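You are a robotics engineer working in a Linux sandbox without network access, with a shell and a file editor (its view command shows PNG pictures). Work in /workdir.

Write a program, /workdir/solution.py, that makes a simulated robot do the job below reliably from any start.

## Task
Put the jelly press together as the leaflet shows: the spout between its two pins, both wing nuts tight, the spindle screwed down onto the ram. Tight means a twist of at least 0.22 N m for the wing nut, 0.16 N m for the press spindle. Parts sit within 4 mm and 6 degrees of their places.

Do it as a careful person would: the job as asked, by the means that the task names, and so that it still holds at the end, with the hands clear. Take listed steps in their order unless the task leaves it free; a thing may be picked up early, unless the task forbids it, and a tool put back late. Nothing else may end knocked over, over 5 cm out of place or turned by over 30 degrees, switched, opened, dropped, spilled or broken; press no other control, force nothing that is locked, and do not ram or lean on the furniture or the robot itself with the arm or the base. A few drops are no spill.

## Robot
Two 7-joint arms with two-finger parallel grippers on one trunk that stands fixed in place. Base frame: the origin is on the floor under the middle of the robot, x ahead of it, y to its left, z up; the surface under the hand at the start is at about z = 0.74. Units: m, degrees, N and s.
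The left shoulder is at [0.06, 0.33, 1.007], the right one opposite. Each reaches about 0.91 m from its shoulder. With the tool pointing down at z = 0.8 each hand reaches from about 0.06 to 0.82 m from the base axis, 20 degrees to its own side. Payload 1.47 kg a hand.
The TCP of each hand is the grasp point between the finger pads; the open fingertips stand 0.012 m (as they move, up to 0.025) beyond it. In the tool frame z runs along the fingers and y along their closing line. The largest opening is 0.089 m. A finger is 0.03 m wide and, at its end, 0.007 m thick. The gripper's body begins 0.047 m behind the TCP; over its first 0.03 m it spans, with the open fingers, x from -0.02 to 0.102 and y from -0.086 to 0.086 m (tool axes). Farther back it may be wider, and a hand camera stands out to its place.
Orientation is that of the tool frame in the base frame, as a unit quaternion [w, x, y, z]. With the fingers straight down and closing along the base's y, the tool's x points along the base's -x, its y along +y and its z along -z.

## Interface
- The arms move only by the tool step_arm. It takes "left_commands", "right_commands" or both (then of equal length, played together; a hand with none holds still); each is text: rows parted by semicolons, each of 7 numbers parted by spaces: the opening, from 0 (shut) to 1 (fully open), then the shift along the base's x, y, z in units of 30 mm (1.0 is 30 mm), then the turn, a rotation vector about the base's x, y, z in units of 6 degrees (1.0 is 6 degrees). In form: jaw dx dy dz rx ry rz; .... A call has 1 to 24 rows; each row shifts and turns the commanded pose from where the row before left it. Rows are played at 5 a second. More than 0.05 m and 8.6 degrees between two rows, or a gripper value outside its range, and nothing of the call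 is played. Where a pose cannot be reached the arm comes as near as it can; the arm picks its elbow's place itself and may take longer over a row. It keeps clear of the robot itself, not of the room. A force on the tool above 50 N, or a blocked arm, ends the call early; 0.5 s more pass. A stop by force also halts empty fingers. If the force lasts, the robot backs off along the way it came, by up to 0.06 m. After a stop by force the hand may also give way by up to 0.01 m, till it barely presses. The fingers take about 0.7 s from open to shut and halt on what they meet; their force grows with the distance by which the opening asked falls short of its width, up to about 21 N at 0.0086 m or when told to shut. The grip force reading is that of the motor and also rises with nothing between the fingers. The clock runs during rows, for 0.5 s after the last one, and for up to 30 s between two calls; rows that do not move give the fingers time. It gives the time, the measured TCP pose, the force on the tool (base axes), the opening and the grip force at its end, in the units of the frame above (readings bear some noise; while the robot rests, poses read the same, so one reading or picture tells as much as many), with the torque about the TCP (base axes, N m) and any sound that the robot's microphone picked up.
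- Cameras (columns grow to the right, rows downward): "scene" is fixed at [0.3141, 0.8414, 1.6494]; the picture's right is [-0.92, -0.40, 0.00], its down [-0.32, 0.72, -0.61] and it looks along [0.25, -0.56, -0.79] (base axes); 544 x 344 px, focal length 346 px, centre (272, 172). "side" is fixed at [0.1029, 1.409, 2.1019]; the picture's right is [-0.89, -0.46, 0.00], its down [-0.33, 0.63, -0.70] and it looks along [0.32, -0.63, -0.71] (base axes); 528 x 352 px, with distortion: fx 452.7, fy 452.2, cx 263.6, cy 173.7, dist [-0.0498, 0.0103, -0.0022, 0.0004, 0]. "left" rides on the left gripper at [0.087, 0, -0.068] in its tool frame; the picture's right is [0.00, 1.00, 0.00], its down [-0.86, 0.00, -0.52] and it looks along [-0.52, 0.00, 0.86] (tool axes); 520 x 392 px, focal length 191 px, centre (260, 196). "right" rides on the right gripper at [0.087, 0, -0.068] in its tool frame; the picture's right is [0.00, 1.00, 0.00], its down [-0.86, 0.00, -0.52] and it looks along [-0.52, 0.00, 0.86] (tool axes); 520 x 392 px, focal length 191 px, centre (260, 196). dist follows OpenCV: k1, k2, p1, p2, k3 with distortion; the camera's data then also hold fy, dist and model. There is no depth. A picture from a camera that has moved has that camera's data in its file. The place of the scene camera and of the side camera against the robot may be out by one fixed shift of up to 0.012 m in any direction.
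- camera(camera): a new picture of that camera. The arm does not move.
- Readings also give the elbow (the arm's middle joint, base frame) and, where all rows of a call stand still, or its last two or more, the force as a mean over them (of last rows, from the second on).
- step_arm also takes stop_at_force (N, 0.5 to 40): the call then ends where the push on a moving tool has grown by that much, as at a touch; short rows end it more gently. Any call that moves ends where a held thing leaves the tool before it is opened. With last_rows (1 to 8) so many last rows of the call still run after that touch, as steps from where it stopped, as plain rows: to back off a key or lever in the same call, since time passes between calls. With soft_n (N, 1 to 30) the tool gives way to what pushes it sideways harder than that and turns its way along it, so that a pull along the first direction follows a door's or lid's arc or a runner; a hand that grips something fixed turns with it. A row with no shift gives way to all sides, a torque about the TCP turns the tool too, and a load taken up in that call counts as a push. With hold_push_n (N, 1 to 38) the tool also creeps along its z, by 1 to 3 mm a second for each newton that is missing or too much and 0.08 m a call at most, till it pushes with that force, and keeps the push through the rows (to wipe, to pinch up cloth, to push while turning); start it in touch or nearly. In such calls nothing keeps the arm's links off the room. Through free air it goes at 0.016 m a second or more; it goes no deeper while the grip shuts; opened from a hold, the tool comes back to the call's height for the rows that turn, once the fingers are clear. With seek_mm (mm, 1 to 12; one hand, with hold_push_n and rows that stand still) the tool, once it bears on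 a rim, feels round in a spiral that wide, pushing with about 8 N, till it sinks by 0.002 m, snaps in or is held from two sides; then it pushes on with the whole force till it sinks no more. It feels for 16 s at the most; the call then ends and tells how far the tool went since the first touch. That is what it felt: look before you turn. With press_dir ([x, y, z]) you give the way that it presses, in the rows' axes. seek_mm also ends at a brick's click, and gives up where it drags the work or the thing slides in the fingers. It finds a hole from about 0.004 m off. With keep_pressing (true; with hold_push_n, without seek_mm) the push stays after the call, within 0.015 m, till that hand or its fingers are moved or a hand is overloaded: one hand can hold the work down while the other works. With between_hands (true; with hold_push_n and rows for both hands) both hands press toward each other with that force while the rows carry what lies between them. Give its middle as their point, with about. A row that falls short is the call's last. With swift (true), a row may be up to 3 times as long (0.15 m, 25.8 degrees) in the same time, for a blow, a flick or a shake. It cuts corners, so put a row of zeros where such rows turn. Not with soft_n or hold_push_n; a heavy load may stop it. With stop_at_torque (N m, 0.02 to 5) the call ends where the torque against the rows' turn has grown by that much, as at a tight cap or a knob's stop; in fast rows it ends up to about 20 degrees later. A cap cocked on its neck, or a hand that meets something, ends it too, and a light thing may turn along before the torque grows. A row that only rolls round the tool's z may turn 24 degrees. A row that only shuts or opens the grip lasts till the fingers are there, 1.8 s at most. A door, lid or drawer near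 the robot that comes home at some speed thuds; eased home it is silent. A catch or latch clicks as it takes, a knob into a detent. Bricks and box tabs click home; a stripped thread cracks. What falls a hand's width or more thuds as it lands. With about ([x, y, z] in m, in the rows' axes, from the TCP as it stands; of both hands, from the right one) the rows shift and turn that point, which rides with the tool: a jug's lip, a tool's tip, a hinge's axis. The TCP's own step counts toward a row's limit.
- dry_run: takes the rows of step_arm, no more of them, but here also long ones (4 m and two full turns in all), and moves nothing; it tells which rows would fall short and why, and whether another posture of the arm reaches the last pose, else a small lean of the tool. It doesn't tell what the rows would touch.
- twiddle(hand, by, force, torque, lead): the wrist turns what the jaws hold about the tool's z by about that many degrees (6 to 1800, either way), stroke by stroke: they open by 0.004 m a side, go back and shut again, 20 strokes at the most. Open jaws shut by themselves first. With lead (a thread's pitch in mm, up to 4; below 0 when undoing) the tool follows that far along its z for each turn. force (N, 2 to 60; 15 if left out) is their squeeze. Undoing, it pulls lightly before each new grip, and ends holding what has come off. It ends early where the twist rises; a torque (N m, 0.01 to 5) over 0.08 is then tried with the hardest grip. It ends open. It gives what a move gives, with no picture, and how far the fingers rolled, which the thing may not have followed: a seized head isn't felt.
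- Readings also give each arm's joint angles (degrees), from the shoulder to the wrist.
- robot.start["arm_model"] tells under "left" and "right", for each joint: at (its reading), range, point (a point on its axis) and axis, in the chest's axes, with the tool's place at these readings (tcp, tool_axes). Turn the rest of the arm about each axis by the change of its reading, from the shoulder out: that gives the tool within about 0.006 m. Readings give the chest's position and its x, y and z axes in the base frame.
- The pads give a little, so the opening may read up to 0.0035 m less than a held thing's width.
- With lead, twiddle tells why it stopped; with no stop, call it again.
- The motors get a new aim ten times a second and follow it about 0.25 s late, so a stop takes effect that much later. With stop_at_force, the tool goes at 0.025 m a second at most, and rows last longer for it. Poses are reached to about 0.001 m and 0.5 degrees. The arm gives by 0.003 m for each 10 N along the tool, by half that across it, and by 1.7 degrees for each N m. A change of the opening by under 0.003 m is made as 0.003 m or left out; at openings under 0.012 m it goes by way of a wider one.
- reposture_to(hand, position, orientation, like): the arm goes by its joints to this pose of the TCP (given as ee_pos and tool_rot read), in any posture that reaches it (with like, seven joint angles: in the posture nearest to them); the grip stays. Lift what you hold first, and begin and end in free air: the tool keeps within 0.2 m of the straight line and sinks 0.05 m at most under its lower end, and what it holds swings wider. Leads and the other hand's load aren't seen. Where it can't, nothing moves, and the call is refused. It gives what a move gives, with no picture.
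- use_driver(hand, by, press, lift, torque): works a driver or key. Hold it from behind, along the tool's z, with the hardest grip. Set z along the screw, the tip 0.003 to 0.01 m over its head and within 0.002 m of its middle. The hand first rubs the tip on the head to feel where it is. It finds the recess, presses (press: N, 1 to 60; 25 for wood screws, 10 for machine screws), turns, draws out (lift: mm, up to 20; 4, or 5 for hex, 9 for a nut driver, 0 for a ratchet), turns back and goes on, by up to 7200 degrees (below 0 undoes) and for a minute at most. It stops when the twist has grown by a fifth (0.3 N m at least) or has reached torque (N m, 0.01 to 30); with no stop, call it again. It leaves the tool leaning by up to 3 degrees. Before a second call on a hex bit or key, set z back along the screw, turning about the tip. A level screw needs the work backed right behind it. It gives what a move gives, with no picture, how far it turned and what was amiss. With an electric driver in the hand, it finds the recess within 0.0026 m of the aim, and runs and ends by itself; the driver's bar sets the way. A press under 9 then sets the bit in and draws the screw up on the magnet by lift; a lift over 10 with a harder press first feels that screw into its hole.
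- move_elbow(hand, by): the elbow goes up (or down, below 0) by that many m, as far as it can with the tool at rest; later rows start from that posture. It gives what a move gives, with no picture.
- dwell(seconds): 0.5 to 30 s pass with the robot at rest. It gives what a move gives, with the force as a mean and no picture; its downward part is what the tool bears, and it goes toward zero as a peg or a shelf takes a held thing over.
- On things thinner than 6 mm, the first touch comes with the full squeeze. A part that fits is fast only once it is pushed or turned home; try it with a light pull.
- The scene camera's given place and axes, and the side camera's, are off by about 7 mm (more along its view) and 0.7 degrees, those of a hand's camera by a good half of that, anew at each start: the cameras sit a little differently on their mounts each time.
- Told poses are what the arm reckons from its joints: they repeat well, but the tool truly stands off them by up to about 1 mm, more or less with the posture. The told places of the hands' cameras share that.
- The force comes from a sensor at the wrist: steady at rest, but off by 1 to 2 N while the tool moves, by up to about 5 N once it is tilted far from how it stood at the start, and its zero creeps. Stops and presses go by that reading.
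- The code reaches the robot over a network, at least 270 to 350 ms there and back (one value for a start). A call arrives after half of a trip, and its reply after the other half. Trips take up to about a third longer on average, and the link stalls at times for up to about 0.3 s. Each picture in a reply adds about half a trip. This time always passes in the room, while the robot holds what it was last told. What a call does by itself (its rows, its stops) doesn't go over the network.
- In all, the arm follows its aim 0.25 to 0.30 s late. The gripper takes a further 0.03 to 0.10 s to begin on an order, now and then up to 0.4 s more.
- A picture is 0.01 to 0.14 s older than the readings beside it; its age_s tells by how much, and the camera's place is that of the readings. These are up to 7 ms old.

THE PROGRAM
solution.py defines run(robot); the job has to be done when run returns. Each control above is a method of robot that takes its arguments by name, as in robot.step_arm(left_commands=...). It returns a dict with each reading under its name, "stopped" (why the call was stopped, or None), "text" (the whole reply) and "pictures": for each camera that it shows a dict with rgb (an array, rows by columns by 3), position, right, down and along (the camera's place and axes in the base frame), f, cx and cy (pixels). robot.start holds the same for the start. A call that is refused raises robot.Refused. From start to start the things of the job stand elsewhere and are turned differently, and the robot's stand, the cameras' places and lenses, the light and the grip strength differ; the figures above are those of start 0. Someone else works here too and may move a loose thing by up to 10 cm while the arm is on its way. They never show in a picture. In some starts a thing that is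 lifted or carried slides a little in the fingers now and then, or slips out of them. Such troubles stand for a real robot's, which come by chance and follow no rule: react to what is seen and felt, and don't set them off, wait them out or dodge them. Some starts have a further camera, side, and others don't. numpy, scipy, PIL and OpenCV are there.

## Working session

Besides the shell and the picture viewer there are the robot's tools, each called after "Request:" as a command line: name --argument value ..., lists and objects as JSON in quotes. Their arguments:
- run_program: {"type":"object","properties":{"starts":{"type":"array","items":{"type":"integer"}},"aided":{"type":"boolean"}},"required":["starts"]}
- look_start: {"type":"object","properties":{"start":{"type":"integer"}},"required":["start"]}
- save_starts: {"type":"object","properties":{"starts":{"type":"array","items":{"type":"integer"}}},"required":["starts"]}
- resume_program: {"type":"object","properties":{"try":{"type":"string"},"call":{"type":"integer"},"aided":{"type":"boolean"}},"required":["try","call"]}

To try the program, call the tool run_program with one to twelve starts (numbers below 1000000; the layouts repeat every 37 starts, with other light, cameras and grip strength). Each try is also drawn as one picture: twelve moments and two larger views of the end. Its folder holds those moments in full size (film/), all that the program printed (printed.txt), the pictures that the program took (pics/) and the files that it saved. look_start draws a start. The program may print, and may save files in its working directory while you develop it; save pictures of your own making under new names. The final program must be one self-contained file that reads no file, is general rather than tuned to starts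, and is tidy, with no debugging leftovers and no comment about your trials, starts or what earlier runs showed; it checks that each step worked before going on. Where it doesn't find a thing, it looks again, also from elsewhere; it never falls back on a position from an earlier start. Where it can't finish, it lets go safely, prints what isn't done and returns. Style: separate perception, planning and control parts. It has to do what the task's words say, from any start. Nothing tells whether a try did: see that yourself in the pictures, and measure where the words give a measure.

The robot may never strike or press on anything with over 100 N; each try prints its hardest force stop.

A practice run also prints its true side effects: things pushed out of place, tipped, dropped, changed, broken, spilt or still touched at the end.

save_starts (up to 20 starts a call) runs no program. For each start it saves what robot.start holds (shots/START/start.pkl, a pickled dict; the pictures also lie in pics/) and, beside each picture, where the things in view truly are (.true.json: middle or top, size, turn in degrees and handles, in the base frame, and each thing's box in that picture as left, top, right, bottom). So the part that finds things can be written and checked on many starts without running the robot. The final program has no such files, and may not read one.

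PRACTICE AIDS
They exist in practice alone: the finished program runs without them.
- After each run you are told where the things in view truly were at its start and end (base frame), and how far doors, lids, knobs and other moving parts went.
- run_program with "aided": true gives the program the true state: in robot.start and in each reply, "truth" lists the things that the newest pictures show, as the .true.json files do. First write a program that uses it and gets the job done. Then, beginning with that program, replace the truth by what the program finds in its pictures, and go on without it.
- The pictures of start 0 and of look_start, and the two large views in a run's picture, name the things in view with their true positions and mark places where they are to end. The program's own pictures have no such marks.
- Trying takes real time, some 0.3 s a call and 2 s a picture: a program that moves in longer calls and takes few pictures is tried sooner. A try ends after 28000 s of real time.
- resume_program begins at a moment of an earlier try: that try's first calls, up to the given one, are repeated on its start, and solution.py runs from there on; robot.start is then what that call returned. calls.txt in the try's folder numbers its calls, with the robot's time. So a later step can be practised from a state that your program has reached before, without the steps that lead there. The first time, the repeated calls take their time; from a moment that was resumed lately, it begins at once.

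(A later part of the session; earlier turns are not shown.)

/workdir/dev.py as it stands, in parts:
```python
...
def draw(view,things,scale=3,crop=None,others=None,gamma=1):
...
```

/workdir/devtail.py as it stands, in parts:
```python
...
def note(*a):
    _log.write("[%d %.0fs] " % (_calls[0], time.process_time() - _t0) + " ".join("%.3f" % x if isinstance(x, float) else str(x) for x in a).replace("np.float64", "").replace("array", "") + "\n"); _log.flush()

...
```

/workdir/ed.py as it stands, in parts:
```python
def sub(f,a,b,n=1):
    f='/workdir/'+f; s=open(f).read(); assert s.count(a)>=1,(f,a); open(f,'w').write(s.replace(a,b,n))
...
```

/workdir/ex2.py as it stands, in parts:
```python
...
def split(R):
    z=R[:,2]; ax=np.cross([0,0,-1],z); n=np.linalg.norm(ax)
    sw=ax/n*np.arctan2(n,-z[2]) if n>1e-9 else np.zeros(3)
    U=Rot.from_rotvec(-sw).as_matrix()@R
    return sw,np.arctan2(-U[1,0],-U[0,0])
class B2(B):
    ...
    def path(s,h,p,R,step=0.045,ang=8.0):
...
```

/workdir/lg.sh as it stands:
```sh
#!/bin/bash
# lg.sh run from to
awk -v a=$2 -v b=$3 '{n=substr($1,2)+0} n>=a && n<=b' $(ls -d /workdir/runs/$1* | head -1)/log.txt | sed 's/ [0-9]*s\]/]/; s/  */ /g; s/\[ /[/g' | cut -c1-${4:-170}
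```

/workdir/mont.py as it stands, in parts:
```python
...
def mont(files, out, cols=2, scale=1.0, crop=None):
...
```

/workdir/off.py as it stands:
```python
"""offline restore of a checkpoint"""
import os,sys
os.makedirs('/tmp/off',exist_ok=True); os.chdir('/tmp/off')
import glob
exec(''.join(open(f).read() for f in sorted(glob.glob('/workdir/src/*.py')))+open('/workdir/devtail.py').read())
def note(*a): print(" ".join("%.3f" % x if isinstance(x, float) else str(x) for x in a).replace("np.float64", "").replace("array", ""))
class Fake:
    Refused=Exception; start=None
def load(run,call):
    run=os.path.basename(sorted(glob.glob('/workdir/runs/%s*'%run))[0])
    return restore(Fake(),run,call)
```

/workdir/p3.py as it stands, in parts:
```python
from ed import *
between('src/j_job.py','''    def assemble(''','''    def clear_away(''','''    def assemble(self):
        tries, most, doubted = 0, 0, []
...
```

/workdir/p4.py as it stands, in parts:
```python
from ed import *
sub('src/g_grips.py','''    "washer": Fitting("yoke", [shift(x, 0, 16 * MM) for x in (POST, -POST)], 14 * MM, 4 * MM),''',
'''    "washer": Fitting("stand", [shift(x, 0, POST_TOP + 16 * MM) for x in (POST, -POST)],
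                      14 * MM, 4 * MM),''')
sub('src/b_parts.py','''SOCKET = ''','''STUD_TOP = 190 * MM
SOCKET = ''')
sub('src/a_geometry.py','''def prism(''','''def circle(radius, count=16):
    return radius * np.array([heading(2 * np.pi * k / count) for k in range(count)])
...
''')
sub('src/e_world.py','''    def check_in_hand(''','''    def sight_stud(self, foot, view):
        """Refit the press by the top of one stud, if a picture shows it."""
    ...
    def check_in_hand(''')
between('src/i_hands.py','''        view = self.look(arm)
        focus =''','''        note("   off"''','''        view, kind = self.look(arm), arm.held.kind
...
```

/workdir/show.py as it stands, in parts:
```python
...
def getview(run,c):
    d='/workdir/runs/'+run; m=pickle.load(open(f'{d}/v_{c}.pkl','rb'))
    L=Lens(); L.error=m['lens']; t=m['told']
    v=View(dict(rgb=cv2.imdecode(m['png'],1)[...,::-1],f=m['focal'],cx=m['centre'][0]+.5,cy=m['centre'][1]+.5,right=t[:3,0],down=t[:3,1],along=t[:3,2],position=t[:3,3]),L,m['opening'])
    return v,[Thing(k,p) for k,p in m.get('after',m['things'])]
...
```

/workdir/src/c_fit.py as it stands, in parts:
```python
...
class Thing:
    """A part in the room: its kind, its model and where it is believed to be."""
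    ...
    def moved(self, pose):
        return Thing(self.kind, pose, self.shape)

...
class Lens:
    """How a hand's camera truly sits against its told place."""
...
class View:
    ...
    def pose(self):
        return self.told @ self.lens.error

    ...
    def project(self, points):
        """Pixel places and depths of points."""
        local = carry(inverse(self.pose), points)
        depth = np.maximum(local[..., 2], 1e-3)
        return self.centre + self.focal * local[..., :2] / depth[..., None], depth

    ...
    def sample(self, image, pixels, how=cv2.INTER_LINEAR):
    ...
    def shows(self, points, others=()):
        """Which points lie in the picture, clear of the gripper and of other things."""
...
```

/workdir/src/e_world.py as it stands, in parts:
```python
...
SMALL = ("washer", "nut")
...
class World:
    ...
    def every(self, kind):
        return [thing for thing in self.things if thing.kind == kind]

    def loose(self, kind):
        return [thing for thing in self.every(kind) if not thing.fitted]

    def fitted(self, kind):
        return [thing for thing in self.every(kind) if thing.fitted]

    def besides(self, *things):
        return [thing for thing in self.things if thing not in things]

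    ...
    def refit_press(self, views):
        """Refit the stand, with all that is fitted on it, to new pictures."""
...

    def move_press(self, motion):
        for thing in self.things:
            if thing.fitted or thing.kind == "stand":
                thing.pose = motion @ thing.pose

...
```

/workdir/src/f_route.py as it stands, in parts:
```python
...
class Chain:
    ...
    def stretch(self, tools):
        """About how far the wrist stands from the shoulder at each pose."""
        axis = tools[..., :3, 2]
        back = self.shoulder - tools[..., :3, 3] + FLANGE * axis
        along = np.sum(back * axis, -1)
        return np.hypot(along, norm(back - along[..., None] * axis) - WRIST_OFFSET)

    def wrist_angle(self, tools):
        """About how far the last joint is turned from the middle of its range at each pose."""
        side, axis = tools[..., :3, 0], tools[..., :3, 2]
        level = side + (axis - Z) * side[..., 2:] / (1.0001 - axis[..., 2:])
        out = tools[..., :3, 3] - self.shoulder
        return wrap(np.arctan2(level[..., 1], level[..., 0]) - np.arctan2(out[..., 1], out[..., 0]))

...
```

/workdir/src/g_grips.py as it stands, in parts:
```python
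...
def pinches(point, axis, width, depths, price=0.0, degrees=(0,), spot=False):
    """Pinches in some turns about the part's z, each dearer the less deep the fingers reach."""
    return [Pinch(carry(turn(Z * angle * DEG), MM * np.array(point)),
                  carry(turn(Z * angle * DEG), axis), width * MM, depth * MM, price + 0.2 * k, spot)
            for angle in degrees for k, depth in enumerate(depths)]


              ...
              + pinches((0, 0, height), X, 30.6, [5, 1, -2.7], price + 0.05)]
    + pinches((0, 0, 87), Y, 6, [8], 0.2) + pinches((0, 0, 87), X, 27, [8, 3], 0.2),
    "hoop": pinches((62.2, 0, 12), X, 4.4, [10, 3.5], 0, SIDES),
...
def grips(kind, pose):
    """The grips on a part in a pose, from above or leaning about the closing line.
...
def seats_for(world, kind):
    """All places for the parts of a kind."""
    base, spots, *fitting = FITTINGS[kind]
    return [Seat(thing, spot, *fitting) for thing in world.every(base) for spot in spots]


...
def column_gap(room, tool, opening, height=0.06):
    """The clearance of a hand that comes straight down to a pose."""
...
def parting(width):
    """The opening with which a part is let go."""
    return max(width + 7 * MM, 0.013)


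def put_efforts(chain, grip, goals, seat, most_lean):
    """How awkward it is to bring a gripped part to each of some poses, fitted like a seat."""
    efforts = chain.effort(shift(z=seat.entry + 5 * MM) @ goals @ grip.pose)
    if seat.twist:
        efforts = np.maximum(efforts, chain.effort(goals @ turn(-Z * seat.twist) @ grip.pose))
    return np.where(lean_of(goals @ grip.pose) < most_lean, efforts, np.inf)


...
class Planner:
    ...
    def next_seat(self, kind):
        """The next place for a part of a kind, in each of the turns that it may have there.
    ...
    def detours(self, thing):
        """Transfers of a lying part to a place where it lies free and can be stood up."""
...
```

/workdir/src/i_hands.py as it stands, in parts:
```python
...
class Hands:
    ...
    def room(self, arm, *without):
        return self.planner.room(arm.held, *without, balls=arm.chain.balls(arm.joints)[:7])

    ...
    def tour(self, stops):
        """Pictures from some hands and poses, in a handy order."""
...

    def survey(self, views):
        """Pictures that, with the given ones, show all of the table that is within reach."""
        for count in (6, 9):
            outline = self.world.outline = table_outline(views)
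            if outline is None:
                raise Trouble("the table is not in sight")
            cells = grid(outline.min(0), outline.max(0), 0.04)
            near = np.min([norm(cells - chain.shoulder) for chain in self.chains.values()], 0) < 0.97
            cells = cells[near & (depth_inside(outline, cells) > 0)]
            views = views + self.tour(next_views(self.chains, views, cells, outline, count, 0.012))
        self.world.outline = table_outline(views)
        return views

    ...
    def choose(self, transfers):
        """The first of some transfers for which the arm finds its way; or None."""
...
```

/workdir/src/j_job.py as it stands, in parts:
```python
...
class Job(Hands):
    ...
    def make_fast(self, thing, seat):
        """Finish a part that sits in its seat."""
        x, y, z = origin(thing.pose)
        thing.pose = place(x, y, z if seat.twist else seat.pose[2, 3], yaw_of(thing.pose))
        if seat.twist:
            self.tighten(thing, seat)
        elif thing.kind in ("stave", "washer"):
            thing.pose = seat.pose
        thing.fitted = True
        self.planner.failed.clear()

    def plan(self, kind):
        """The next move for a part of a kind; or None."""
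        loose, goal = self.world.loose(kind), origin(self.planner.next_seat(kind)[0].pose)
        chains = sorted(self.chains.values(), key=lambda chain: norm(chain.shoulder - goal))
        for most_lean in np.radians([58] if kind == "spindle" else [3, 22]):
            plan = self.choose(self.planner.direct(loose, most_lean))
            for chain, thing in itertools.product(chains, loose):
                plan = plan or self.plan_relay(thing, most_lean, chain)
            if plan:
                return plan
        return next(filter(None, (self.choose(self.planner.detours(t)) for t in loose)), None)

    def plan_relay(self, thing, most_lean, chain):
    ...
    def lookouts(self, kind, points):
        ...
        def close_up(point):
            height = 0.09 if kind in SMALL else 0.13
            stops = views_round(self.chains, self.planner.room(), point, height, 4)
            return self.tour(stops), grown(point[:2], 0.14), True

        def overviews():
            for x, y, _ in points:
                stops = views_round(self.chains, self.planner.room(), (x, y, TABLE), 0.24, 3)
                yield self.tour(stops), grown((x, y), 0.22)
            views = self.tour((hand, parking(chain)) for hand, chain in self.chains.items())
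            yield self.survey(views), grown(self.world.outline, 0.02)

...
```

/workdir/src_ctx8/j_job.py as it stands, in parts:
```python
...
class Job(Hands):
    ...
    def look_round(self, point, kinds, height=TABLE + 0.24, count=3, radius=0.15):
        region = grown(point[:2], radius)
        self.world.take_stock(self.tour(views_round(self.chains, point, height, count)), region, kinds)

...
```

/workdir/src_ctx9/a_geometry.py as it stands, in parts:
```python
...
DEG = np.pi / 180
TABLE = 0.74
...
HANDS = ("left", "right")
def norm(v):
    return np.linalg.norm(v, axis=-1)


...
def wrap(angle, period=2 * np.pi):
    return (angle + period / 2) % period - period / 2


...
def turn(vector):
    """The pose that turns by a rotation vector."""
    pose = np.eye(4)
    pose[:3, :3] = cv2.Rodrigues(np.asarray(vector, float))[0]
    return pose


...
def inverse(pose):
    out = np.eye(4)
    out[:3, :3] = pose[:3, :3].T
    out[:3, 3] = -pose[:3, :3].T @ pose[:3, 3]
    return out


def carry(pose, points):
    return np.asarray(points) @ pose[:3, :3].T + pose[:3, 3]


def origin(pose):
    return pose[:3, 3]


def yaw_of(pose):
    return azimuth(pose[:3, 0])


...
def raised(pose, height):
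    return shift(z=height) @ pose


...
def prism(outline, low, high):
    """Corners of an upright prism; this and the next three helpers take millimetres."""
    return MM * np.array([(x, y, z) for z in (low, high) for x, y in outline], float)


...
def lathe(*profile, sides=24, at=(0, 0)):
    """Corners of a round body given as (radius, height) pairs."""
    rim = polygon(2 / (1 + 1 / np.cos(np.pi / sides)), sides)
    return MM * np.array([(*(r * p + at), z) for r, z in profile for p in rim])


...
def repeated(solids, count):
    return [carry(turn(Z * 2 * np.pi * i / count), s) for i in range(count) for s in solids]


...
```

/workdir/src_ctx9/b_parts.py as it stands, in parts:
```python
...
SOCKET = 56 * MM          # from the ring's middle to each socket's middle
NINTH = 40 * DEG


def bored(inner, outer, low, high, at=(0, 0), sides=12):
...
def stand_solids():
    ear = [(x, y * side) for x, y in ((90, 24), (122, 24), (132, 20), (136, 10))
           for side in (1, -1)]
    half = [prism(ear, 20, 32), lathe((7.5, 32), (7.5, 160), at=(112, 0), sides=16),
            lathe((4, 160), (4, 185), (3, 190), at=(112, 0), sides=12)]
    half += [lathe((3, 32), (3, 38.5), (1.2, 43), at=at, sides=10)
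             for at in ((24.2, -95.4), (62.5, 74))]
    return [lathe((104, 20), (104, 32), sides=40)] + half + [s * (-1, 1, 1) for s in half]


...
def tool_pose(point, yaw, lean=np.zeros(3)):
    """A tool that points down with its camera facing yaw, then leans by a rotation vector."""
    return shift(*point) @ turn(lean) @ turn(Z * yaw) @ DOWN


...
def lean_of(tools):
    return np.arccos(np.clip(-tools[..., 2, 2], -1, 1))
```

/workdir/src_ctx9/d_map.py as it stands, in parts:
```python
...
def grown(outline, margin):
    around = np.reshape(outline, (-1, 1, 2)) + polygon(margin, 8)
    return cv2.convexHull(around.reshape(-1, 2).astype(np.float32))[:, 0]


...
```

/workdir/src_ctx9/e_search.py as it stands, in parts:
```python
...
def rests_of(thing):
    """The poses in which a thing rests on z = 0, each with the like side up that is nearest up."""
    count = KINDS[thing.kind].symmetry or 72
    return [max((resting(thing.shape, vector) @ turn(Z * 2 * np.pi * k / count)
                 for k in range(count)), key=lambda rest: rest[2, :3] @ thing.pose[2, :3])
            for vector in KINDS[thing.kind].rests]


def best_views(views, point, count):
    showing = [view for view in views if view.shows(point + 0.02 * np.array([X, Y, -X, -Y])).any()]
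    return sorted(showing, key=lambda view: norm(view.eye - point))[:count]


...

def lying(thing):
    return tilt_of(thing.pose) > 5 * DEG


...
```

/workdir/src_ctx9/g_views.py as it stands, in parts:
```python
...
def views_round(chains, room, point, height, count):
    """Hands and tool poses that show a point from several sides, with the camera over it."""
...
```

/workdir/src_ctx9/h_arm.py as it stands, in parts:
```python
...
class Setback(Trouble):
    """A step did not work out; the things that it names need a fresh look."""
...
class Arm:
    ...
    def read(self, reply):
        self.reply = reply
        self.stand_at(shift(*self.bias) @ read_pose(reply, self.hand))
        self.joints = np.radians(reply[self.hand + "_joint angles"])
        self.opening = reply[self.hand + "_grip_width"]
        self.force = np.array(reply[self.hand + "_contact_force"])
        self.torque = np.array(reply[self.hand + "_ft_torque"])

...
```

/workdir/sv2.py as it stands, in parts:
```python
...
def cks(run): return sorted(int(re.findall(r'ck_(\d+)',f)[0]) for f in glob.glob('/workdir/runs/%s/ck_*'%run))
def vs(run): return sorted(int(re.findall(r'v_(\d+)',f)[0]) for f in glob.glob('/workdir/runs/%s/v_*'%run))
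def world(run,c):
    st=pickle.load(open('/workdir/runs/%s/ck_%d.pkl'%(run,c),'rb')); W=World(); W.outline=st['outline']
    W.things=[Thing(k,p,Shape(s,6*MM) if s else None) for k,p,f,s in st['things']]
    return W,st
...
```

View /workdir/runs/039_start323/film.png

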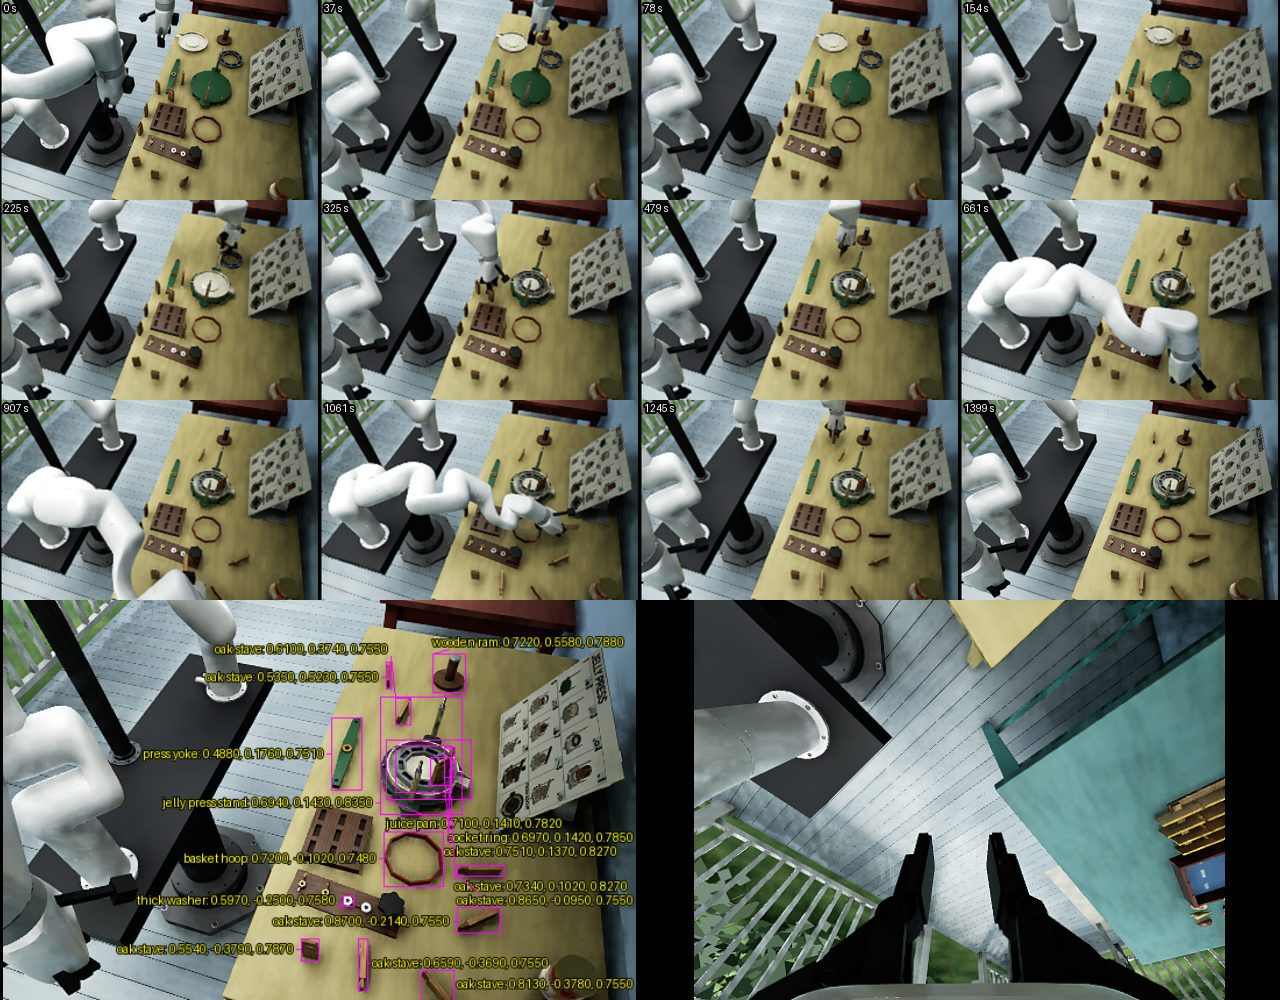

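```bash
cd /workdir && export OMP_NUM_THREADS=1 && ./lg.sh 039_start323 145 145 200 | head -20; cat > /tmp/b.py <<'E'
exec(open('/workdir/off.py').read())
j=load('039_start323',145); j.relax=lambda a: None
W=j.world; P=j.planner; st=W.every('stand')[0]; print('stand',st.middle,yaw_of(st.pose)/DEG)
for s in seats_for(W,'stave'):
    print(origin(s.pose), carry(inverse(st.pose),origin(s.pose))*1e3, round(j.chains['left'].stretch(tool_pose(origin(s.pose)+.1*Z,0)),4), any(norm((origin(s.pose)-origin(o.pose))[:2])<.015 for o in W.fitted('stave')))
seats=P.next_seat('stave'); print('next',origin(seats[0].pose))
th=W.loose('stave')[0]; room=P.room(th); rest=rests_of(th)[0]; ch=j.chains['left']
for g in grips('stave',rest):
    if lean_of(g.pose)>22*DEG: continue
    for s in seats:
        t=s.pose@g.pose
        e=put_efforts(ch,g,np.array([s.pose]),s,22*DEG)[0]
        if g.pose[2,3]>0.075: print(round(g.width*1e3),round(g.pose[2,3]*1e3),'lean',round(lean_of(t)/DEG),'stretch',ch.stretch(raised(t,.019)).round(4),'wrist',round(ch.wrist_angle(t)/DEG),round(e,2),round(column_gap(room,t,parting(g.width))*1e3,1)) if ch.stretch(raised(t,.019))<.652 else 0
E
timeout 500 python /tmp/b.py
```

```text
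[145] confirm stave 0.310 [-0.016 0.023 -0.001] 0.320 [-0.384 -0.146 -0.303] [-0.221 0.491 -0.096]
[145] SEATED stave True [-0.003 -0.029 -0.001] [-0.002 -0.002 0.005]
[145] CHECKPOINT ['stave']
[145] CHECKPOINT ['stave']
[145] TAKE left stave [0.438 0.044 0.788] tilt 0 lean 35 width 0.012 opening 0.034
stand [0.695 0.144 0.845] 84.04967897586766
[0.752 0.138 0.78 ] [  0.19  -56.9    40.004] 0.653 True
[0.742 0.175 0.78 ] [ 36.121 -43.62   40.004] 0.6351 False
[0.711 0.198 0.78 ] [ 55.109 -10.351  40.004] 0.6006 False
[0.673 0.195 0.78 ] [48.269 27.34  40.004] 0.5647 False
[0.646 0.168 0.78 ] [18.803 51.817 40.004] 0.545 False
[0.642 0.13  0.78 ] [-19.503  51.626  40.004] 0.5525 False
[0.663 0.098 0.78 ] [-48.724  26.858  40.004] 0.5829 False
[0.7   0.088 0.78 ] [-55.188 -10.899  40.004] 0.6203 False
[0.735 0.104 0.78 ] [-35.87  -43.978  40.004] 0.6474 True
next [0.7   0.088 0.78 ]
12 80 lean 0 stretch 0.6201 wrist -155 0.62 -3.4
12 80 lean 0 stretch 0.6201 wrist 25 0.1 -3.3
12 80 lean 0 stretch 0.6201 wrist 25 0.1 -3.3
12 80 lean 0 stretch 0.6201 wrist -155 0.62 -3.4
12 82 lean 10 stretch 0.5791 wrist 25 0.17 -4.4
12 82 lean 10 stretch 0.5791 wrist -155 0.7 -4.4
12 82 lean 10 stretch 0.5791 wrist -155 0.7 -4.4
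12 82 lean 10 stretch 0.5791 wrist 25 0.17 -4.4
12 84 lean 20 stretch 0.5404 wrist 25 0.35 -5.1
12 84 lean 20 stretch 0.5404 wrist -155 0.87 -5.1
12 84 lean 20 stretch 0.5404 wrist -155 0.87 -5.1
12 84 lean 20 stretch 0.5404 wrist 25 0.35 -5.1
12 94 lean 0 stretch 0.623 wrist -155 0.65 -2.6
12 94 lean 0 stretch 0.623 wrist 25 0.13 -2.4
12 94 lean 0 stretch 0.623 wrist 25 0.13 -2.4
12 94 lean 0 stretch 0.623 wrist -155 0.65 -2.6
12 96 lean 10 stretch 0.5818 wrist 25 0.17 -2.6
12 96 lean 10 stretch 0.5818 wrist -155 0.7 -2.6
12 96 lean 10 stretch 0.5818 wrist -155 0.7 -2.6
12 96 lean 10 stretch 0.5818 wrist 25 0.17 -2.6
12 98 lean 20 stretch 0.5427 wrist 25 0.35 -2.5
12 98 lean 20 stretch 0.5427 wrist -155 0.87 -2.5
12 98 lean 20 stretch 0.5427 wrist -155 0.87 -2.5
12 98 lean 20 stretch 0.5427 wrist 25 0.35 -2.5
31 86 lean 0 stretch 0.6213 wrist 115 0.11 -6.2
31 86 lean 0 stretch 0.6213 wrist -65 0.11 -6.2
31 86 lean 0 stretch 0.6213 wrist -65 0.11 -6.2
31 86 lean 0 stretch 0.6213 wrist 115 0.11 -6.2
31 88 lean 10 stretch 0.642 wrist 115 inf -6.1
31 88 lean 10 stretch 0.6028 wrist -65 0.17 -6.2
31 88 lean 10 stretch 0.642 wrist -65 inf -6.1
31 88 lean 10 stretch 0.6028 wrist 115 0.17 -6.2
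31 88 lean 10 stretch 0.6028 wrist 115 0.17 -6.2
31 88 lean 10 stretch 0.642 wrist -65 inf -6.1
31 88 lean 10 stretch 0.6028 wrist -65 0.17 -6.2
31 88 lean 10 stretch 0.642 wrist 115 inf -6.1
31 89 lean 20 stretch 0.5862 wrist -65 0.35 -6.2
31 89 lean 20 stretch 0.5862 wrist 115 0.35 -6.2
31 89 lean 20 stretch 0.5862 wrist 115 0.35 -6.2
31 89 lean 20 stretch 0.5862 wrist -65 0.35 -6.2
31 90 lean 0 stretch 0.6221 wrist 115 0.12 -6.2
31 90 lean 0 stretch 0.6221 wrist -65 0.12 -6.2
31 90 lean 0 stretch 0.6221 wrist -65 0.12 -6.2
31 90 lean 0 stretch 0.6221 wrist 115 0.12 -6.2
31 92 lean 10 stretch 0.6429 wrist 115 inf -6.1
31 92 lean 10 stretch 0.6036 wrist -65 0.17 -6.2
31 92 lean 10 stretch 0.6429 wrist -65 inf -6.1
31 92 lean 10 stretch 0.6036 wrist 115 0.17 -6.2
31 92 lean 10 stretch 0.6036 wrist 115 0.17 -6.2
31 92 lean 10 stretch 0.6429 wrist -65 inf -6.1
31 92 lean 10 stretch 0.6036 wrist -65 0.17 -6.2
31 92 lean 10 stretch 0.6429 wrist 115 inf -6.1
31 93 lean 20 stretch 0.5869 wrist -65 0.35 -6.2
31 93 lean 20 stretch 0.5869 wrist 115 0.35 -6.2
31 93 lean 20 stretch 0.5869 wrist 115 0.35 -6.2
31 93 lean 20 stretch 0.5869 wrist -65 0.35 -6.2
31 93 lean 0 stretch 0.6228 wrist 115 0.13 -6.2
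31 93 lean 0 stretch 0.6228 wrist -65 0.13 -6.2
31 93 lean 0 stretch 0.6228 wrist -65 0.13 -6.2
31 93 lean 0 stretch 0.6228 wrist 115 0.13 -6.2
31 96 lean 10 stretch 0.6436 wrist 115 inf -6.1
31 96 lean 10 stretch 0.6044 wrist -65 0.17 -6.2
31 96 lean 10 stretch 0.6436 wrist -65 inf -6.1
31 96 lean 10 stretch 0.6044 wrist 115 0.17 -6.2
31 96 lean 10 stretch 0.6044 wrist 115 0.17 -6.2
31 96 lean 10 stretch 0.6436 wrist -65 inf -6.1
31 96 lean 10 stretch 0.6044 wrist -65 0.17 -6.2
31 96 lean 10 stretch 0.6436 wrist 115 inf -6.1
31 97 lean 20 stretch 0.5876 wrist -65 0.35 -6.2
31 97 lean 20 stretch 0.5876 wrist 115 0.35 -6.2
31 97 lean 20 stretch 0.5876 wrist 115 0.35 -6.2
31 97 lean 20 stretch 0.5876 wrist -65 0.35 -6.2
12 76 lean 0 stretch 0.6194 wrist -155 0.62 -3.6
12 76 lean 0 stretch 0.6194 wrist 25 0.09 -3.6
12 76 lean 0 stretch 0.6194 wrist 25 0.09 -3.6
12 76 lean 0 stretch 0.6194 wrist -155 0.62 -3.6
12 78 lean 10 stretch 0.5784 wrist 25 0.17 -4.2
12 78 lean 10 stretch 0.5784 wrist -155 0.7 -4.2
12 78 lean 10 stretch 0.5784 wrist -155 0.7 -4.2
12 78 lean 10 stretch 0.5784 wrist 25 0.17 -4.2
12 80 lean 20 stretch 0.5397 wrist 25 0.35 -5.1
12 80 lean 20 stretch 0.5397 wrist -155 0.87 -5.1
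12 80 lean 20 stretch 0.5397 wrist -155 0.87 -5.1
12 80 lean 20 stretch 0.5397 wrist 25 0.35 -5.1
31 75 lean 20 stretch 0.5839 wrist -65 0.35 -6.2
31 75 lean 20 stretch 0.5839 wrist 115 0.35 -6.2
31 75 lean 20 stretch 0.5839 wrist 115 0.35 -6.2
31 75 lean 20 stretch 0.5839 wrist -65 0.35 -6.2
31 75 lean 0 stretch 0.6193 wrist 115 0.09 -6.2
31 75 lean 0 stretch 0.6193 wrist -65 0.09 -6.2
31 75 lean 0 stretch 0.6193 wrist -65 0.09 -6.2
31 75 lean 0 stretch 0.6193 wrist 115 0.09 -6.2
31 78 lean 10 stretch 0.6401 wrist 115 0.48 -6.2
31 78 lean 10 stretch 0.6009 wrist -65 0.17 -6.2
31 78 lean 10 stretch 0.6401 wrist -65 0.48 -6.2
31 78 lean 10 stretch 0.6009 wrist 115 0.17 -6.2
31 78 lean 10 stretch 0.6009 wrist 115 0.17 -6.2
31 78 lean 10 stretch 0.6401 wrist -65 0.48 -6.2
31 78 lean 10 stretch 0.6009 wrist -65 0.17 -6.2
31 78 lean 10 stretch 0.6401 wrist 115 0.48 -6.2
31 79 lean 20 stretch 0.5845 wrist -65 0.35 -6.2
31 79 lean 20 stretch 0.5845 wrist 115 0.35 -6.2
31 79 lean 20 stretch 0.5845 wrist 115 0.35 -6.2
31 79 lean 20 stretch 0.5845 wrist -65 0.35 -6.2
6 104 lean 0 stretch 0.6251 wrist -155 0.67 -0.2
6 104 lean 0 stretch 0.6251 wrist 25 0.15 -0.2
6 104 lean 0 stretch 0.6251 wrist 25 0.15 -0.2
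6 104 lean 0 stretch 0.6251 wrist -155 0.67 -0.2
6 106 lean 10 stretch 0.5839 wrist 25 0.17 -0.8
6 106 lean 10 stretch 0.5839 wrist -155 0.7 -0.8
6 106 lean 10 stretch 0.5839 wrist -155 0.7 -0.8
6 106 lean 10 stretch 0.5839 wrist 25 0.17 -0.8
6 107 lean 20 stretch 0.5447 wrist 25 0.35 -0.6
6 107 lean 20 stretch 0.5447 wrist -155 0.87 -0.6
6 107 lean 20 stretch 0.5447 wrist -155 0.87 -0.6
6 107 lean 20 stretch 0.5447 wrist 25 0.35 -0.6
27 104 lean 0 stretch 0.6252 wrist 115 0.15 -5.8
27 104 lean 0 stretch 0.6252 wrist -65 0.15 -5.8
27 104 lean 0 stretch 0.6252 wrist -65 0.15 -5.8
27 104 lean 0 stretch 0.6252 wrist 115 0.15 -5.8
27 106 lean 10 stretch 0.646 wrist 115 inf -4.3
27 106 lean 10 stretch 0.6066 wrist -65 0.17 -5.4
27 106 lean 10 stretch 0.646 wrist -65 inf -4.3
27 106 lean 10 stretch 0.6066 wrist 115 0.17 -5.4
27 106 lean 10 stretch 0.6066 wrist 115 0.17 -5.4
27 106 lean 10 stretch 0.646 wrist -65 inf -4.3
27 106 lean 10 stretch 0.6066 wrist -65 0.17 -5.4
27 106 lean 10 stretch 0.646 wrist 115 inf -4.3
27 108 lean 20 stretch 0.5897 wrist -65 0.35 -5.0
27 108 lean 20 stretch 0.5897 wrist 115 0.35 -5.0
27 108 lean 20 stretch 0.5897 wrist 115 0.35 -5.0
27 108 lean 20 stretch 0.5897 wrist -65 0.35 -5.0
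27 109 lean 0 stretch 0.6263 wrist 115 0.16 -3.4
27 109 lean 0 stretch 0.6263 wrist -65 0.16 -3.4
27 109 lean 0 stretch 0.6263 wrist -65 0.16 -3.4
27 109 lean 0 stretch 0.6263 wrist 115 0.16 -3.4
27 111 lean 10 stretch 0.6471 wrist 115 inf -0.9
27 111 lean 10 stretch 0.6078 wrist -65 0.17 -2.8
27 111 lean 10 stretch 0.6471 wrist -65 inf -0.9
27 111 lean 10 stretch 0.6078 wrist 115 0.17 -2.8
27 111 lean 10 stretch 0.6078 wrist 115 0.17 -2.8
27 111 lean 10 stretch 0.6471 wrist -65 inf -0.9
27 111 lean 10 stretch 0.6078 wrist -65 0.17 -2.8
27 111 lean 10 stretch 0.6471 wrist 115 inf -0.9
27 113 lean 20 stretch 0.5908 wrist -65 0.35 -2.5
27 113 lean 20 stretch 0.5908 wrist 115 0.35 -2.5
27 113 lean 20 stretch 0.5908 wrist 115 0.35 -2.5
27 113 lean 20 stretch 0.5908 wrist -65 0.35 -2.5
```

```bash
cd /workdir && export OMP_NUM_THREADS=1 && cat > /tmp/e.py <<'E'
import sys; sys.path.insert(0,'/workdir')
from ed import *
sub('src/g_grips.py','pinches((0, 0, 87), Y, 6, [8], 0.2)','pinches((0, 0, 87), Y, 6, [8, 3], 0.2)')
sub('src/j_job.py','''        return next(filter(None, (self.choose(self.planner.detours(t)) for t in loose)), None)
''','''        detours = (self.choose(self.planner.detours(thing)) for thing in loose if lying(thing))
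        return next(filter(None, detours), None)
''')
E
python /tmp/e.py; cat sv2.py | head -40; cat > /tmp/a.py <<'E'
import sys; sys.path.insert(0,'/workdir')
from show import *
run='039_start323'; ims=[]
st=pickle.load(open('/workdir/runs/%s/ck_36.pkl'%run,'rb')); stand=[Thing(k,p) for k,p,f,s in st['things'] if k=='stand'][0]
V=[getview(run,int(f.split('_')[-1][:-4]))[0] for f in glob.glob('/workdir/runs/%s/v_*.pkl'%run) if int(f.split('_')[-1][:-4])<=36]
for v in best_views(V,stand.middle,6): ims.append(draw(v,[stand],3,(carry(stand.pose,(0,0,.05)),300)))
mont(ims,'/workdir/v/a.png',3,1)
E
python /tmp/a.py
```

```text
"""load survey test bed runs"""
from show import *
import glob,re
def bed(layout):
    for d in sorted(glob.glob('/workdir/runs/03[2-9]_start*'))[::-1]:
        if int(d.split('start')[-1])%37==layout and len(glob.glob(d+'/ck_*'))>=2 and os.path.exists(d+'/first.pkl'): return os.path.basename(d)
def cks(run): return sorted(int(re.findall(r'ck_(\d+)',f)[0]) for f in glob.glob('/workdir/runs/%s/ck_*'%run))
def vs(run): return sorted(int(re.findall(r'v_(\d+)',f)[0]) for f in glob.glob('/workdir/runs/%s/v_*'%run))
def world(run,c):
    st=pickle.load(open('/workdir/runs/%s/ck_%d.pkl'%(run,c),'rb')); W=World(); W.outline=st['outline']
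    W.things=[Thing(k,p,Shape(s,6*MM) if s else None) for k,p,f,s in st['things']]
    return W,st
def allviews(run):
    a,b=cks(run)[:2]; W,st=world(run,a); L={h:Lens() for h in HANDS}
    for h in L: L[h].error=st['arms'][h][0]
    far,near=[],[]
    first=pickle.load(open('/workdir/runs/%s/first.pkl'%run,'rb'))
    for h in HANDS: far.append(View(first[h],L[h],0.0888))
    for c in vs(run):
        v,_=getview(run,c); v.lens=L[pickle.load(open('/workdir/runs/%s/v_%d.pkl'%(run,c),'rb'))['hand']]
        (far if c<=a else near).append(v)
    return W,far,near,L
if __name__=='__main__':
    ims=[]
    for n in map(int,sys.argv[1:]):
        run=bed(n); W,far,near,L=allviews(run); W,_=world(run,cks(run)[1])
        b=W.every('board')[0]
        for v in near[:4]: ims.append(draw(v,W.every('nut'),1.5,(carry(b.pose,(-0.08,0,0)),230)))
    mont(ims,'v/a.png',4,1)
```

View /workdir/v/a.png

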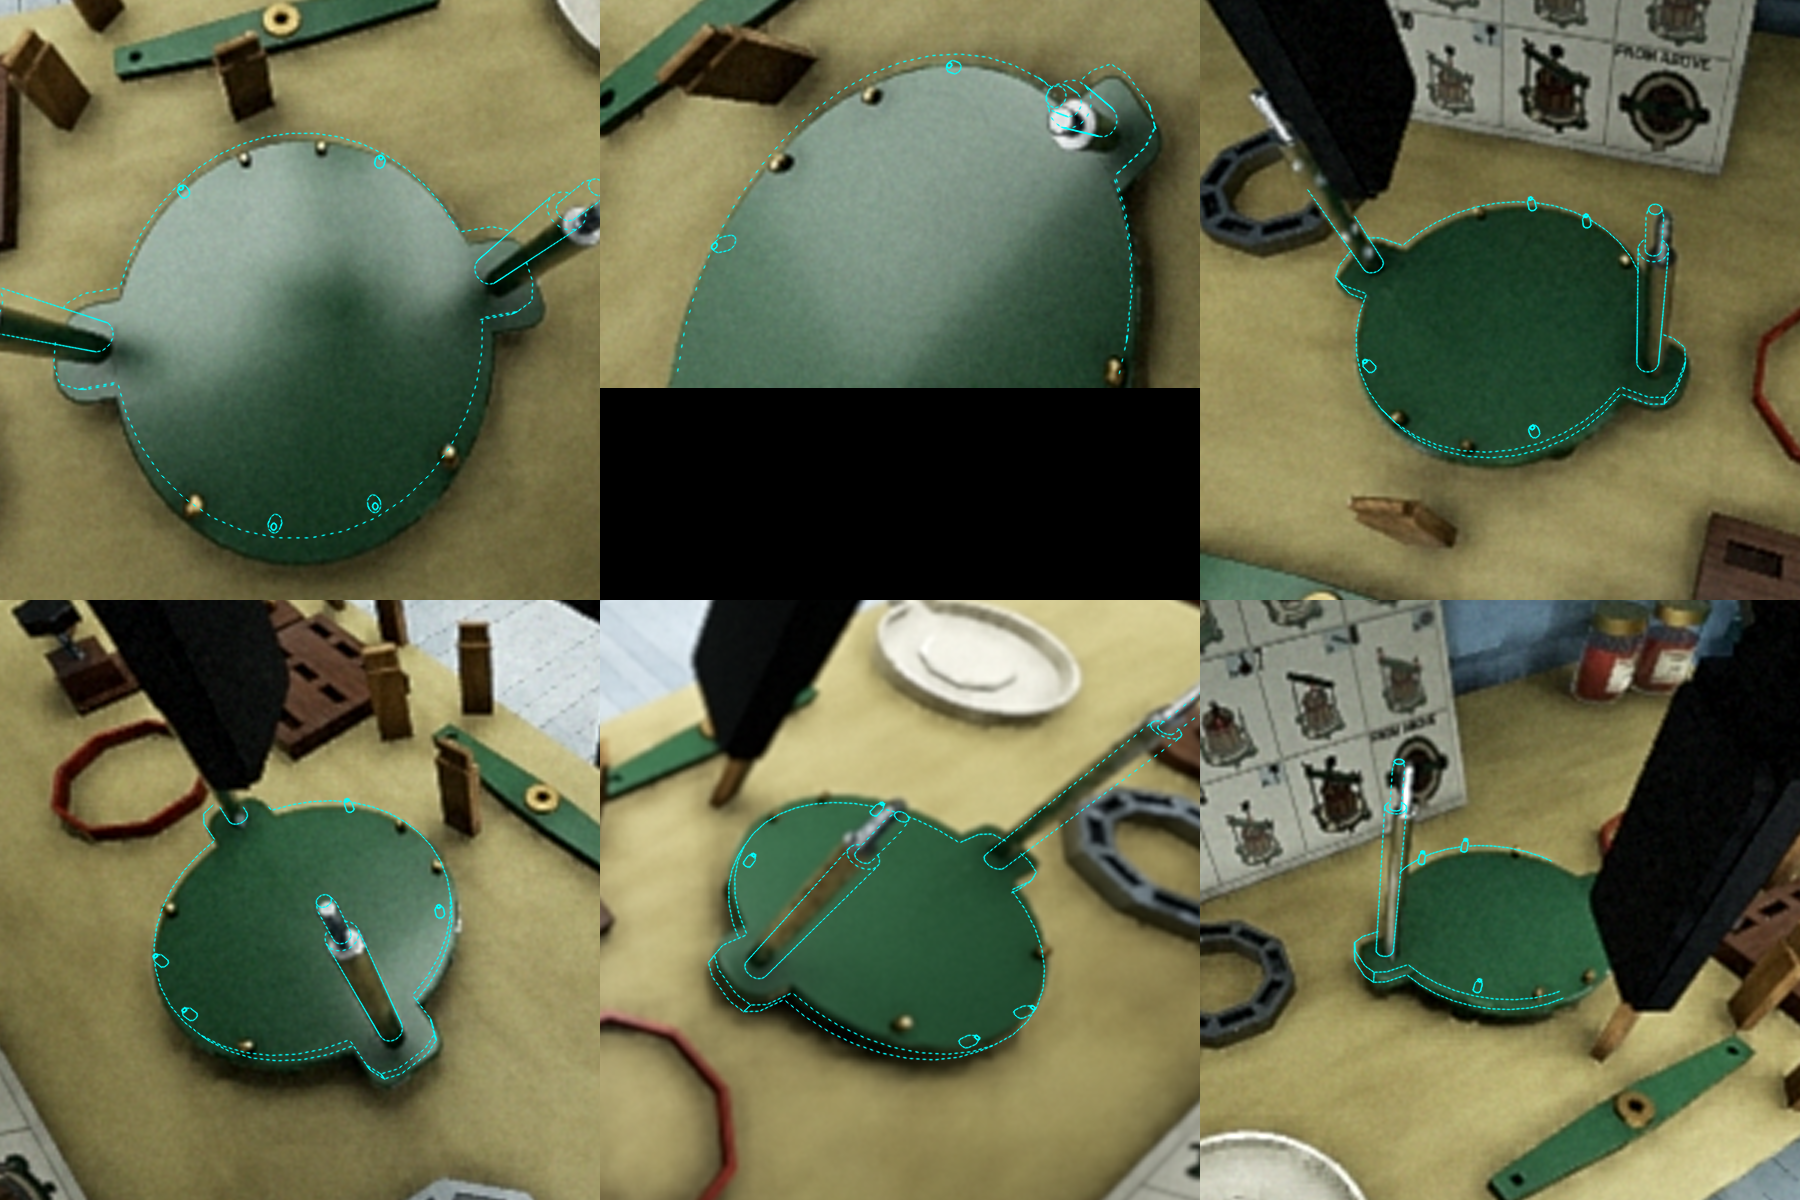

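```bash
cd /workdir && export OMP_NUM_THREADS=1 && cat > /tmp/e.py <<'E'
import sys; sys.path.insert(0,'/workdir')
from ed import *
sub('src/b_parts.py' if 'NINTH = ' in open('/workdir/src/b_parts.py').read() else 'src/a_geometry.py','''NINTH = 40 * DEG
''','''NINTH = 40 * DEG
PINS = [(side * x, y) for x, y in ((24.2, -95.4), (62.5, 74)) for side in (1, -1)]    # in mm
''')
sub('src/b_parts.py','''    half += [lathe((3, 32), (3, 38.5), (1.2, 43), at=at, sides=10)
             for at in ((24.2, -95.4), (62.5, 74))]
    return [lathe((104, 20), (104, 32), sides=40)] + half + [s * (-1, 1, 1) for s in half]
''','''    pins = [lathe((3, 32), (3, 38.5), (1.2, 43), at=at, sides=10) for at in PINS]
    return [lathe((104, 20), (104, 32), sides=40)] + pins + repeated(half, 2)
''')
sub('src/e_search.py','''def lying(thing):''','''def pin_marks(stand, views, others):
    """How much the places of the stand's pins stand out from its plate in some pictures."""
    pins, marks = prism(PINS, 34, 39), [np.zeros(1)]
    points = np.array([carry(stand.pose @ turn(Z * angle * DEG), pins) for angle in (0, 6, -6)])
    for view in views:
        on, left, right = view.sample(view.rgb, view.project(points)[0], cv2.INTER_CUBIC)
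        mark = np.minimum(norm(on - left), norm(on - right)) / (0.15 + (left + right).mean(-1) / 2)
        marks.append((mark / (mark + 0.3))[view.shows(points, others).all(0)])
    return np.concatenate(marks).mean()


def lying(thing):''')
E
python /tmp/e.py; cat > t30.py <<'E'
from sv2 import *
import json
def truth(n):
    for f in glob.glob('/workdir/shots/%d/**/*.true.json'%(n%37),recursive=True):
        d=json.load(open(f)); d=d['things'] if isinstance(d,dict) else d
        for t in d:
            if 'stand' in t['name']: return t
out=[]
for d in sorted(glob.glob('/workdir/runs/03[2-9]_start*')):
    run=os.path.basename(d); n=int(run.split('start')[-1])
    if not cks(run) or cks(run)[0]>60 or not vs(run): continue
    a=cks(run)[0]; W,st=world(run,a); L={h:Lens() for h in HANDS}
    for h in L: L[h].error=st['arms'][h][0]
    V=[]
    for c in vs(run):
        if c<=a: v,_=getview(run,c); v.lens=L[pickle.load(open('/workdir/runs/%s/v_%d.pkl'%(run,c),'rb'))['hand']]; V.append(v)
    if not W.every('stand') or not V: continue
    s=W.every('stand')[0]; t=truth(n); yaw=[v for k,v in t.items() if k in('turn','turn_deg','turned','yaw')][0]
    wrong=abs(wrap(yaw_of(s.pose)-yaw*DEG))>1
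    if wrong: s.pose=s.pose@turn(Z*np.pi)
    V=best_views(V,s.middle,6); o=W.besides(s)
    out.append((round(pin_marks(s,V,o),2),round(pin_marks(s.moved(s.pose@turn(Z*np.pi)),V,o),2),n,'W'*int(wrong)))
print(len(out)); out.sort(key=lambda x:x[0]-x[1]); print([tuple(map(str,o)) for o in out[:10]], max(o[1] for o in out), [o for o in out if o[3]])
E
timeout 550 python t30.py
```

```text
61
[('0.52', '0.1', '189', ''), ('0.54', '0.1', '255', ''), ('0.59', '0.12', '162', ''), ('0.6', '0.13', '194', ''), ('0.58', '0.11', '295', ''), ('0.65', '0.18', '330', ''), ('0.61', '0.13', '174', ''), ('0.59', '0.1', '164', ''), ('0.63', '0.14', '181', ''), ('0.59', '0.1', '265', '')] 0.18 [(np.float64(0.63), np.float64(0.12), 323, 'W')]
```

```bash
cd /workdir && export OMP_NUM_THREADS=1 && cat > /tmp/e.py <<'E'
import sys; sys.path.insert(0,'/workdir')
from ed import *
sub('src/e_world.py','''    def move_press(self''','''    def face_stand(self, stand, views):
        """Turn the stand the way round that its pins show; tell whether they show it clearly."""
        self.refit_press(views)
        ways = [stand.moved(stand.pose @ turn(Z * angle)) for angle in (0, np.pi)]
        marks = [pin_marks(way, views, self.besides(stand)) for way in ways]
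        note("PINS", np.array(marks))
        stand.pose = ways[np.argmax(marks)].pose
        return np.ptp(marks) > 0.15

    def move_press(self''')
sub('src/j_job.py','''            thing.pose = seat.pose
        thing.fitted = True''','''            thing.pose = seat.pose
        elif thing.kind == "stand" and not any(
                self.world.face_stand(thing, self.look_round((x, y, z), height, count))
                for height, count in ((0.24, 3), (0.2, 4))):
            raise Setback("the stand's pins are not to be made out", thing)
        thing.fitted = True''')
sub('src/j_job.py','''            height = 0.09 if kind in SMALL else 0.13
            stops = views_round(self.chains, self.planner.room(), point, height, 4)
            return self.tour(stops), grown(point[:2], 0.14), True
''','''            views = self.look_round(point, 0.09 if kind in SMALL else 0.13, 4)
            return views, grown(point[:2], 0.14), True
''')
sub('src/j_job.py','''                stops = views_round(self.chains, self.planner.room(), (x, y, TABLE), 0.24, 3)
                yield self.tour(stops), grown((x, y), 0.22)
''','''                yield self.look_round((x, y, TABLE), 0.24, 3), grown((x, y), 0.22)
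''')
sub('src/i_hands.py','''    def survey(self''','''    def look_round(self, point, height, count):
        return self.tour(views_round(self.chains, self.planner.room(), point, height, count))

    def survey(self''')
E
python /tmp/e.py; ./sm.sh 039_start307 "TAKE.*nut|LOST|RELAY|found nut|TIGHT" 130 | awk -F'[][]' '$2>560'; ./ctx.sh 039_start323 "stave is not where" 4 0 1 140;  ./ctx.sh 039_start323 "stave is not where" 4 0 2 140 | grep confirm
```

```text
[562] found nut [((0.59), ([0.35, -0.25, 0.74]), 96)]
[562] TAKE right nut [0.35 -0.25 0.74] tilt 96 lean 36 width 0.04 opening 0.06
[583] RELAY to [0.36 -0.24 0.74] 24.00
[596] found nut [((0.71), ([0.36, -0.24, 0.75]), 0)]
[598] TAKE left nut [0.36 -0.24 0.75] tilt 0 lean 0 width 0.00 opening 0.02
[703] TIGHT nut True -0.20
[704] TAKE right nut [0.32 -0.11 0.75] tilt 128 lean 14 width 0.04 opening 0.06
[726] RELAY to [0.35 -0.24 0.74] 98.00
[739] found nut [((0.69), ([0.36, -0.25, 0.74]), 116)]
[739] TAKE right nut [0.36 -0.25 0.74] tilt 116 lean 55 width 0.04 opening 0.06
[748] LOST the nut was not gripped well
[761] found nut [((0.71), ([0.37, -0.24 , 0.74]), 98)]
[763] TAKE left nut [0.37 -0.24 0.74] tilt 98 lean 0 width 0.02 opening 0.04
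[785] RELAY to [0.36 -0.24 0.74] 98.00
[801] found nut [((0.57), ([0.36, -0.25 , 0.74]), 98)]
[801] TAKE right nut [0.36 -0.25 0.74] tilt 98 lean 0 width 0.02 opening 0.04
[822] RELAY to [0.36 -0.24 0.74] 98.00
[831] found nut [((0.63), ([0.36, -0.24, 0.74]), 99)]
[833] TAKE left nut [0.36 -0.24 0.74] tilt 99 lean 0 width 0.02 opening 0.04
[855] RELAY to [0.36 -0.24 0.74] 98.00
[871] found nut [((0.62), ([0.36, -0.25, 0.74]), 100)]
[873] TAKE left nut [0.36 -0.25 0.74] tilt 100 lean 0 width 0.02 opening 0.04
[895] RELAY to [0.36 -0.24 0.74] 98.00
[911] found nut [((0.63), ([0.36, -0.25 , 0.74]), 100)]
[911] TAKE right nut [0.36 -0.25 0.74] tilt 100 lean 0 width 0.02 opening 0.04
[932] RELAY to [0.36 -0.24 0.74] 98.00
[941] found nut [((0.59), ([0.36, -0.25 , 0.74]), 100)]
[943] TAKE left nut [0.36 -0.25 0.74] tilt 100 lean 0 width 0.02 opening 0.04
[957] LOST the nut slipped out of the fingers
[973] found nut [((0.59), ([0.34, -0.27, 0.74]), 99)]
[973] TAKE right nut [0.34 -0.27 0.74] tilt 99 lean 36 width 0.04 opening 0.06
[982] LOST the nut was not gripped well
[990] found nut [((0.59), ([0.35, -0.25, 0.74]), 100)]
[992] TAKE left nut [0.35 -0.25 0.74] tilt 100 lean 0 width 0.02 opening 0.04
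[1014] RELAY to [0.37 -0.25 0.74] 98.00
[1030] found nut [((0.57), ([0.36, -0.24, 0.74]), 101)]
[1032] TAKE left nut [0.36 -0.24 0.74] tilt 101 lean 0 width 0.02 opening 0.04
[1054] RELAY to [0.37 -0.25 0.74] 98.00
[1070] found nut [((0.59), ([0.36, -0.24, 0.74]), 101)]
[1072] TAKE left nut [0.36 -0.24 0.74] tilt 101 lean 0 width 0.02 opening 0.04
[1081] LOST the nut slipped out of the fingers
[1097] found nut [((0.63), ([0.36, -0.26, 0.74]), 100)]
[1099] TAKE left nut [0.36 -0.26 0.74] tilt 100 lean 14 width 0.01 opening 0.03
[1121] RELAY to [0.36 -0.26 0.74] 98.00
[1137] found nut [((0.62), ([0.36, -0.25, 0.74]), 101)]
[1137] TAKE right nut [0.36 -0.25 0.74] tilt 101 lean 8 width 0.04 opening 0.06
[1158] RELAY to [0.36 -0.26 0.74] 98.00
[1167] found nut [((0.55), ([0.36 , -0.25, 0.74]), 101)]
[1169] TAKE left nut [0.36 -0.25 0.74] tilt 101 lean 15 width 0.01 opening 0.03
[1191] RELAY to [0.36 -0.26 0.74] 98.00
[1207] found nut [((0.54), ([0.36 , -0.25, 0.74]), 102)]
[197] . l reposture_to {'position': [0.299 0.548 1.079] 'orientation': [-0.001 0.908 -0.419 0.002] 'like': [-42.478 -29.975 0.0 126.180 0.16
[197] TAKE right stave [0.554 -0.378 0.788] tilt 0 lean 35 width 0.006 opening 0.028
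[198] . r 11x[237.1 174.5 0 -15.4 34.7 -44.8] p [536.9 -374.7 1079.9] F [-0.5 -0.1 0.0] T [0.02 -0.05 -0.01] w27.6 g0
[199] confirm stave 0.290 [-0.075 -0.147 0 ] 0.350 [-1.132 0.122 0 ] [0 0 1.808]
[200] . r 14x[22.1 -2.1 -203.1 -0.3 0 1.6] p [559. -377.2 875.5] F [-0.3 0.0 -0.3] T [0.0 0.0 0.01] w27.6 g0
[201] confirm stave 0.190 [-0.071 -0.546 0 ] 0.200 [-2.021 -0.806 0 ] [0 0 -0.491]
[201] LOST the stave is not where it was
[500] confirm stave 0.260 [-0.02 0.501 0 ] 0.420 [-2.104 0.69 0 ] [0 0 -0.345]
[502] confirm stave 0.150 [-0.062 -0.259 0 ] 0.160 [-1.914 -0.544 0 ] [0 0 -0.39]
```

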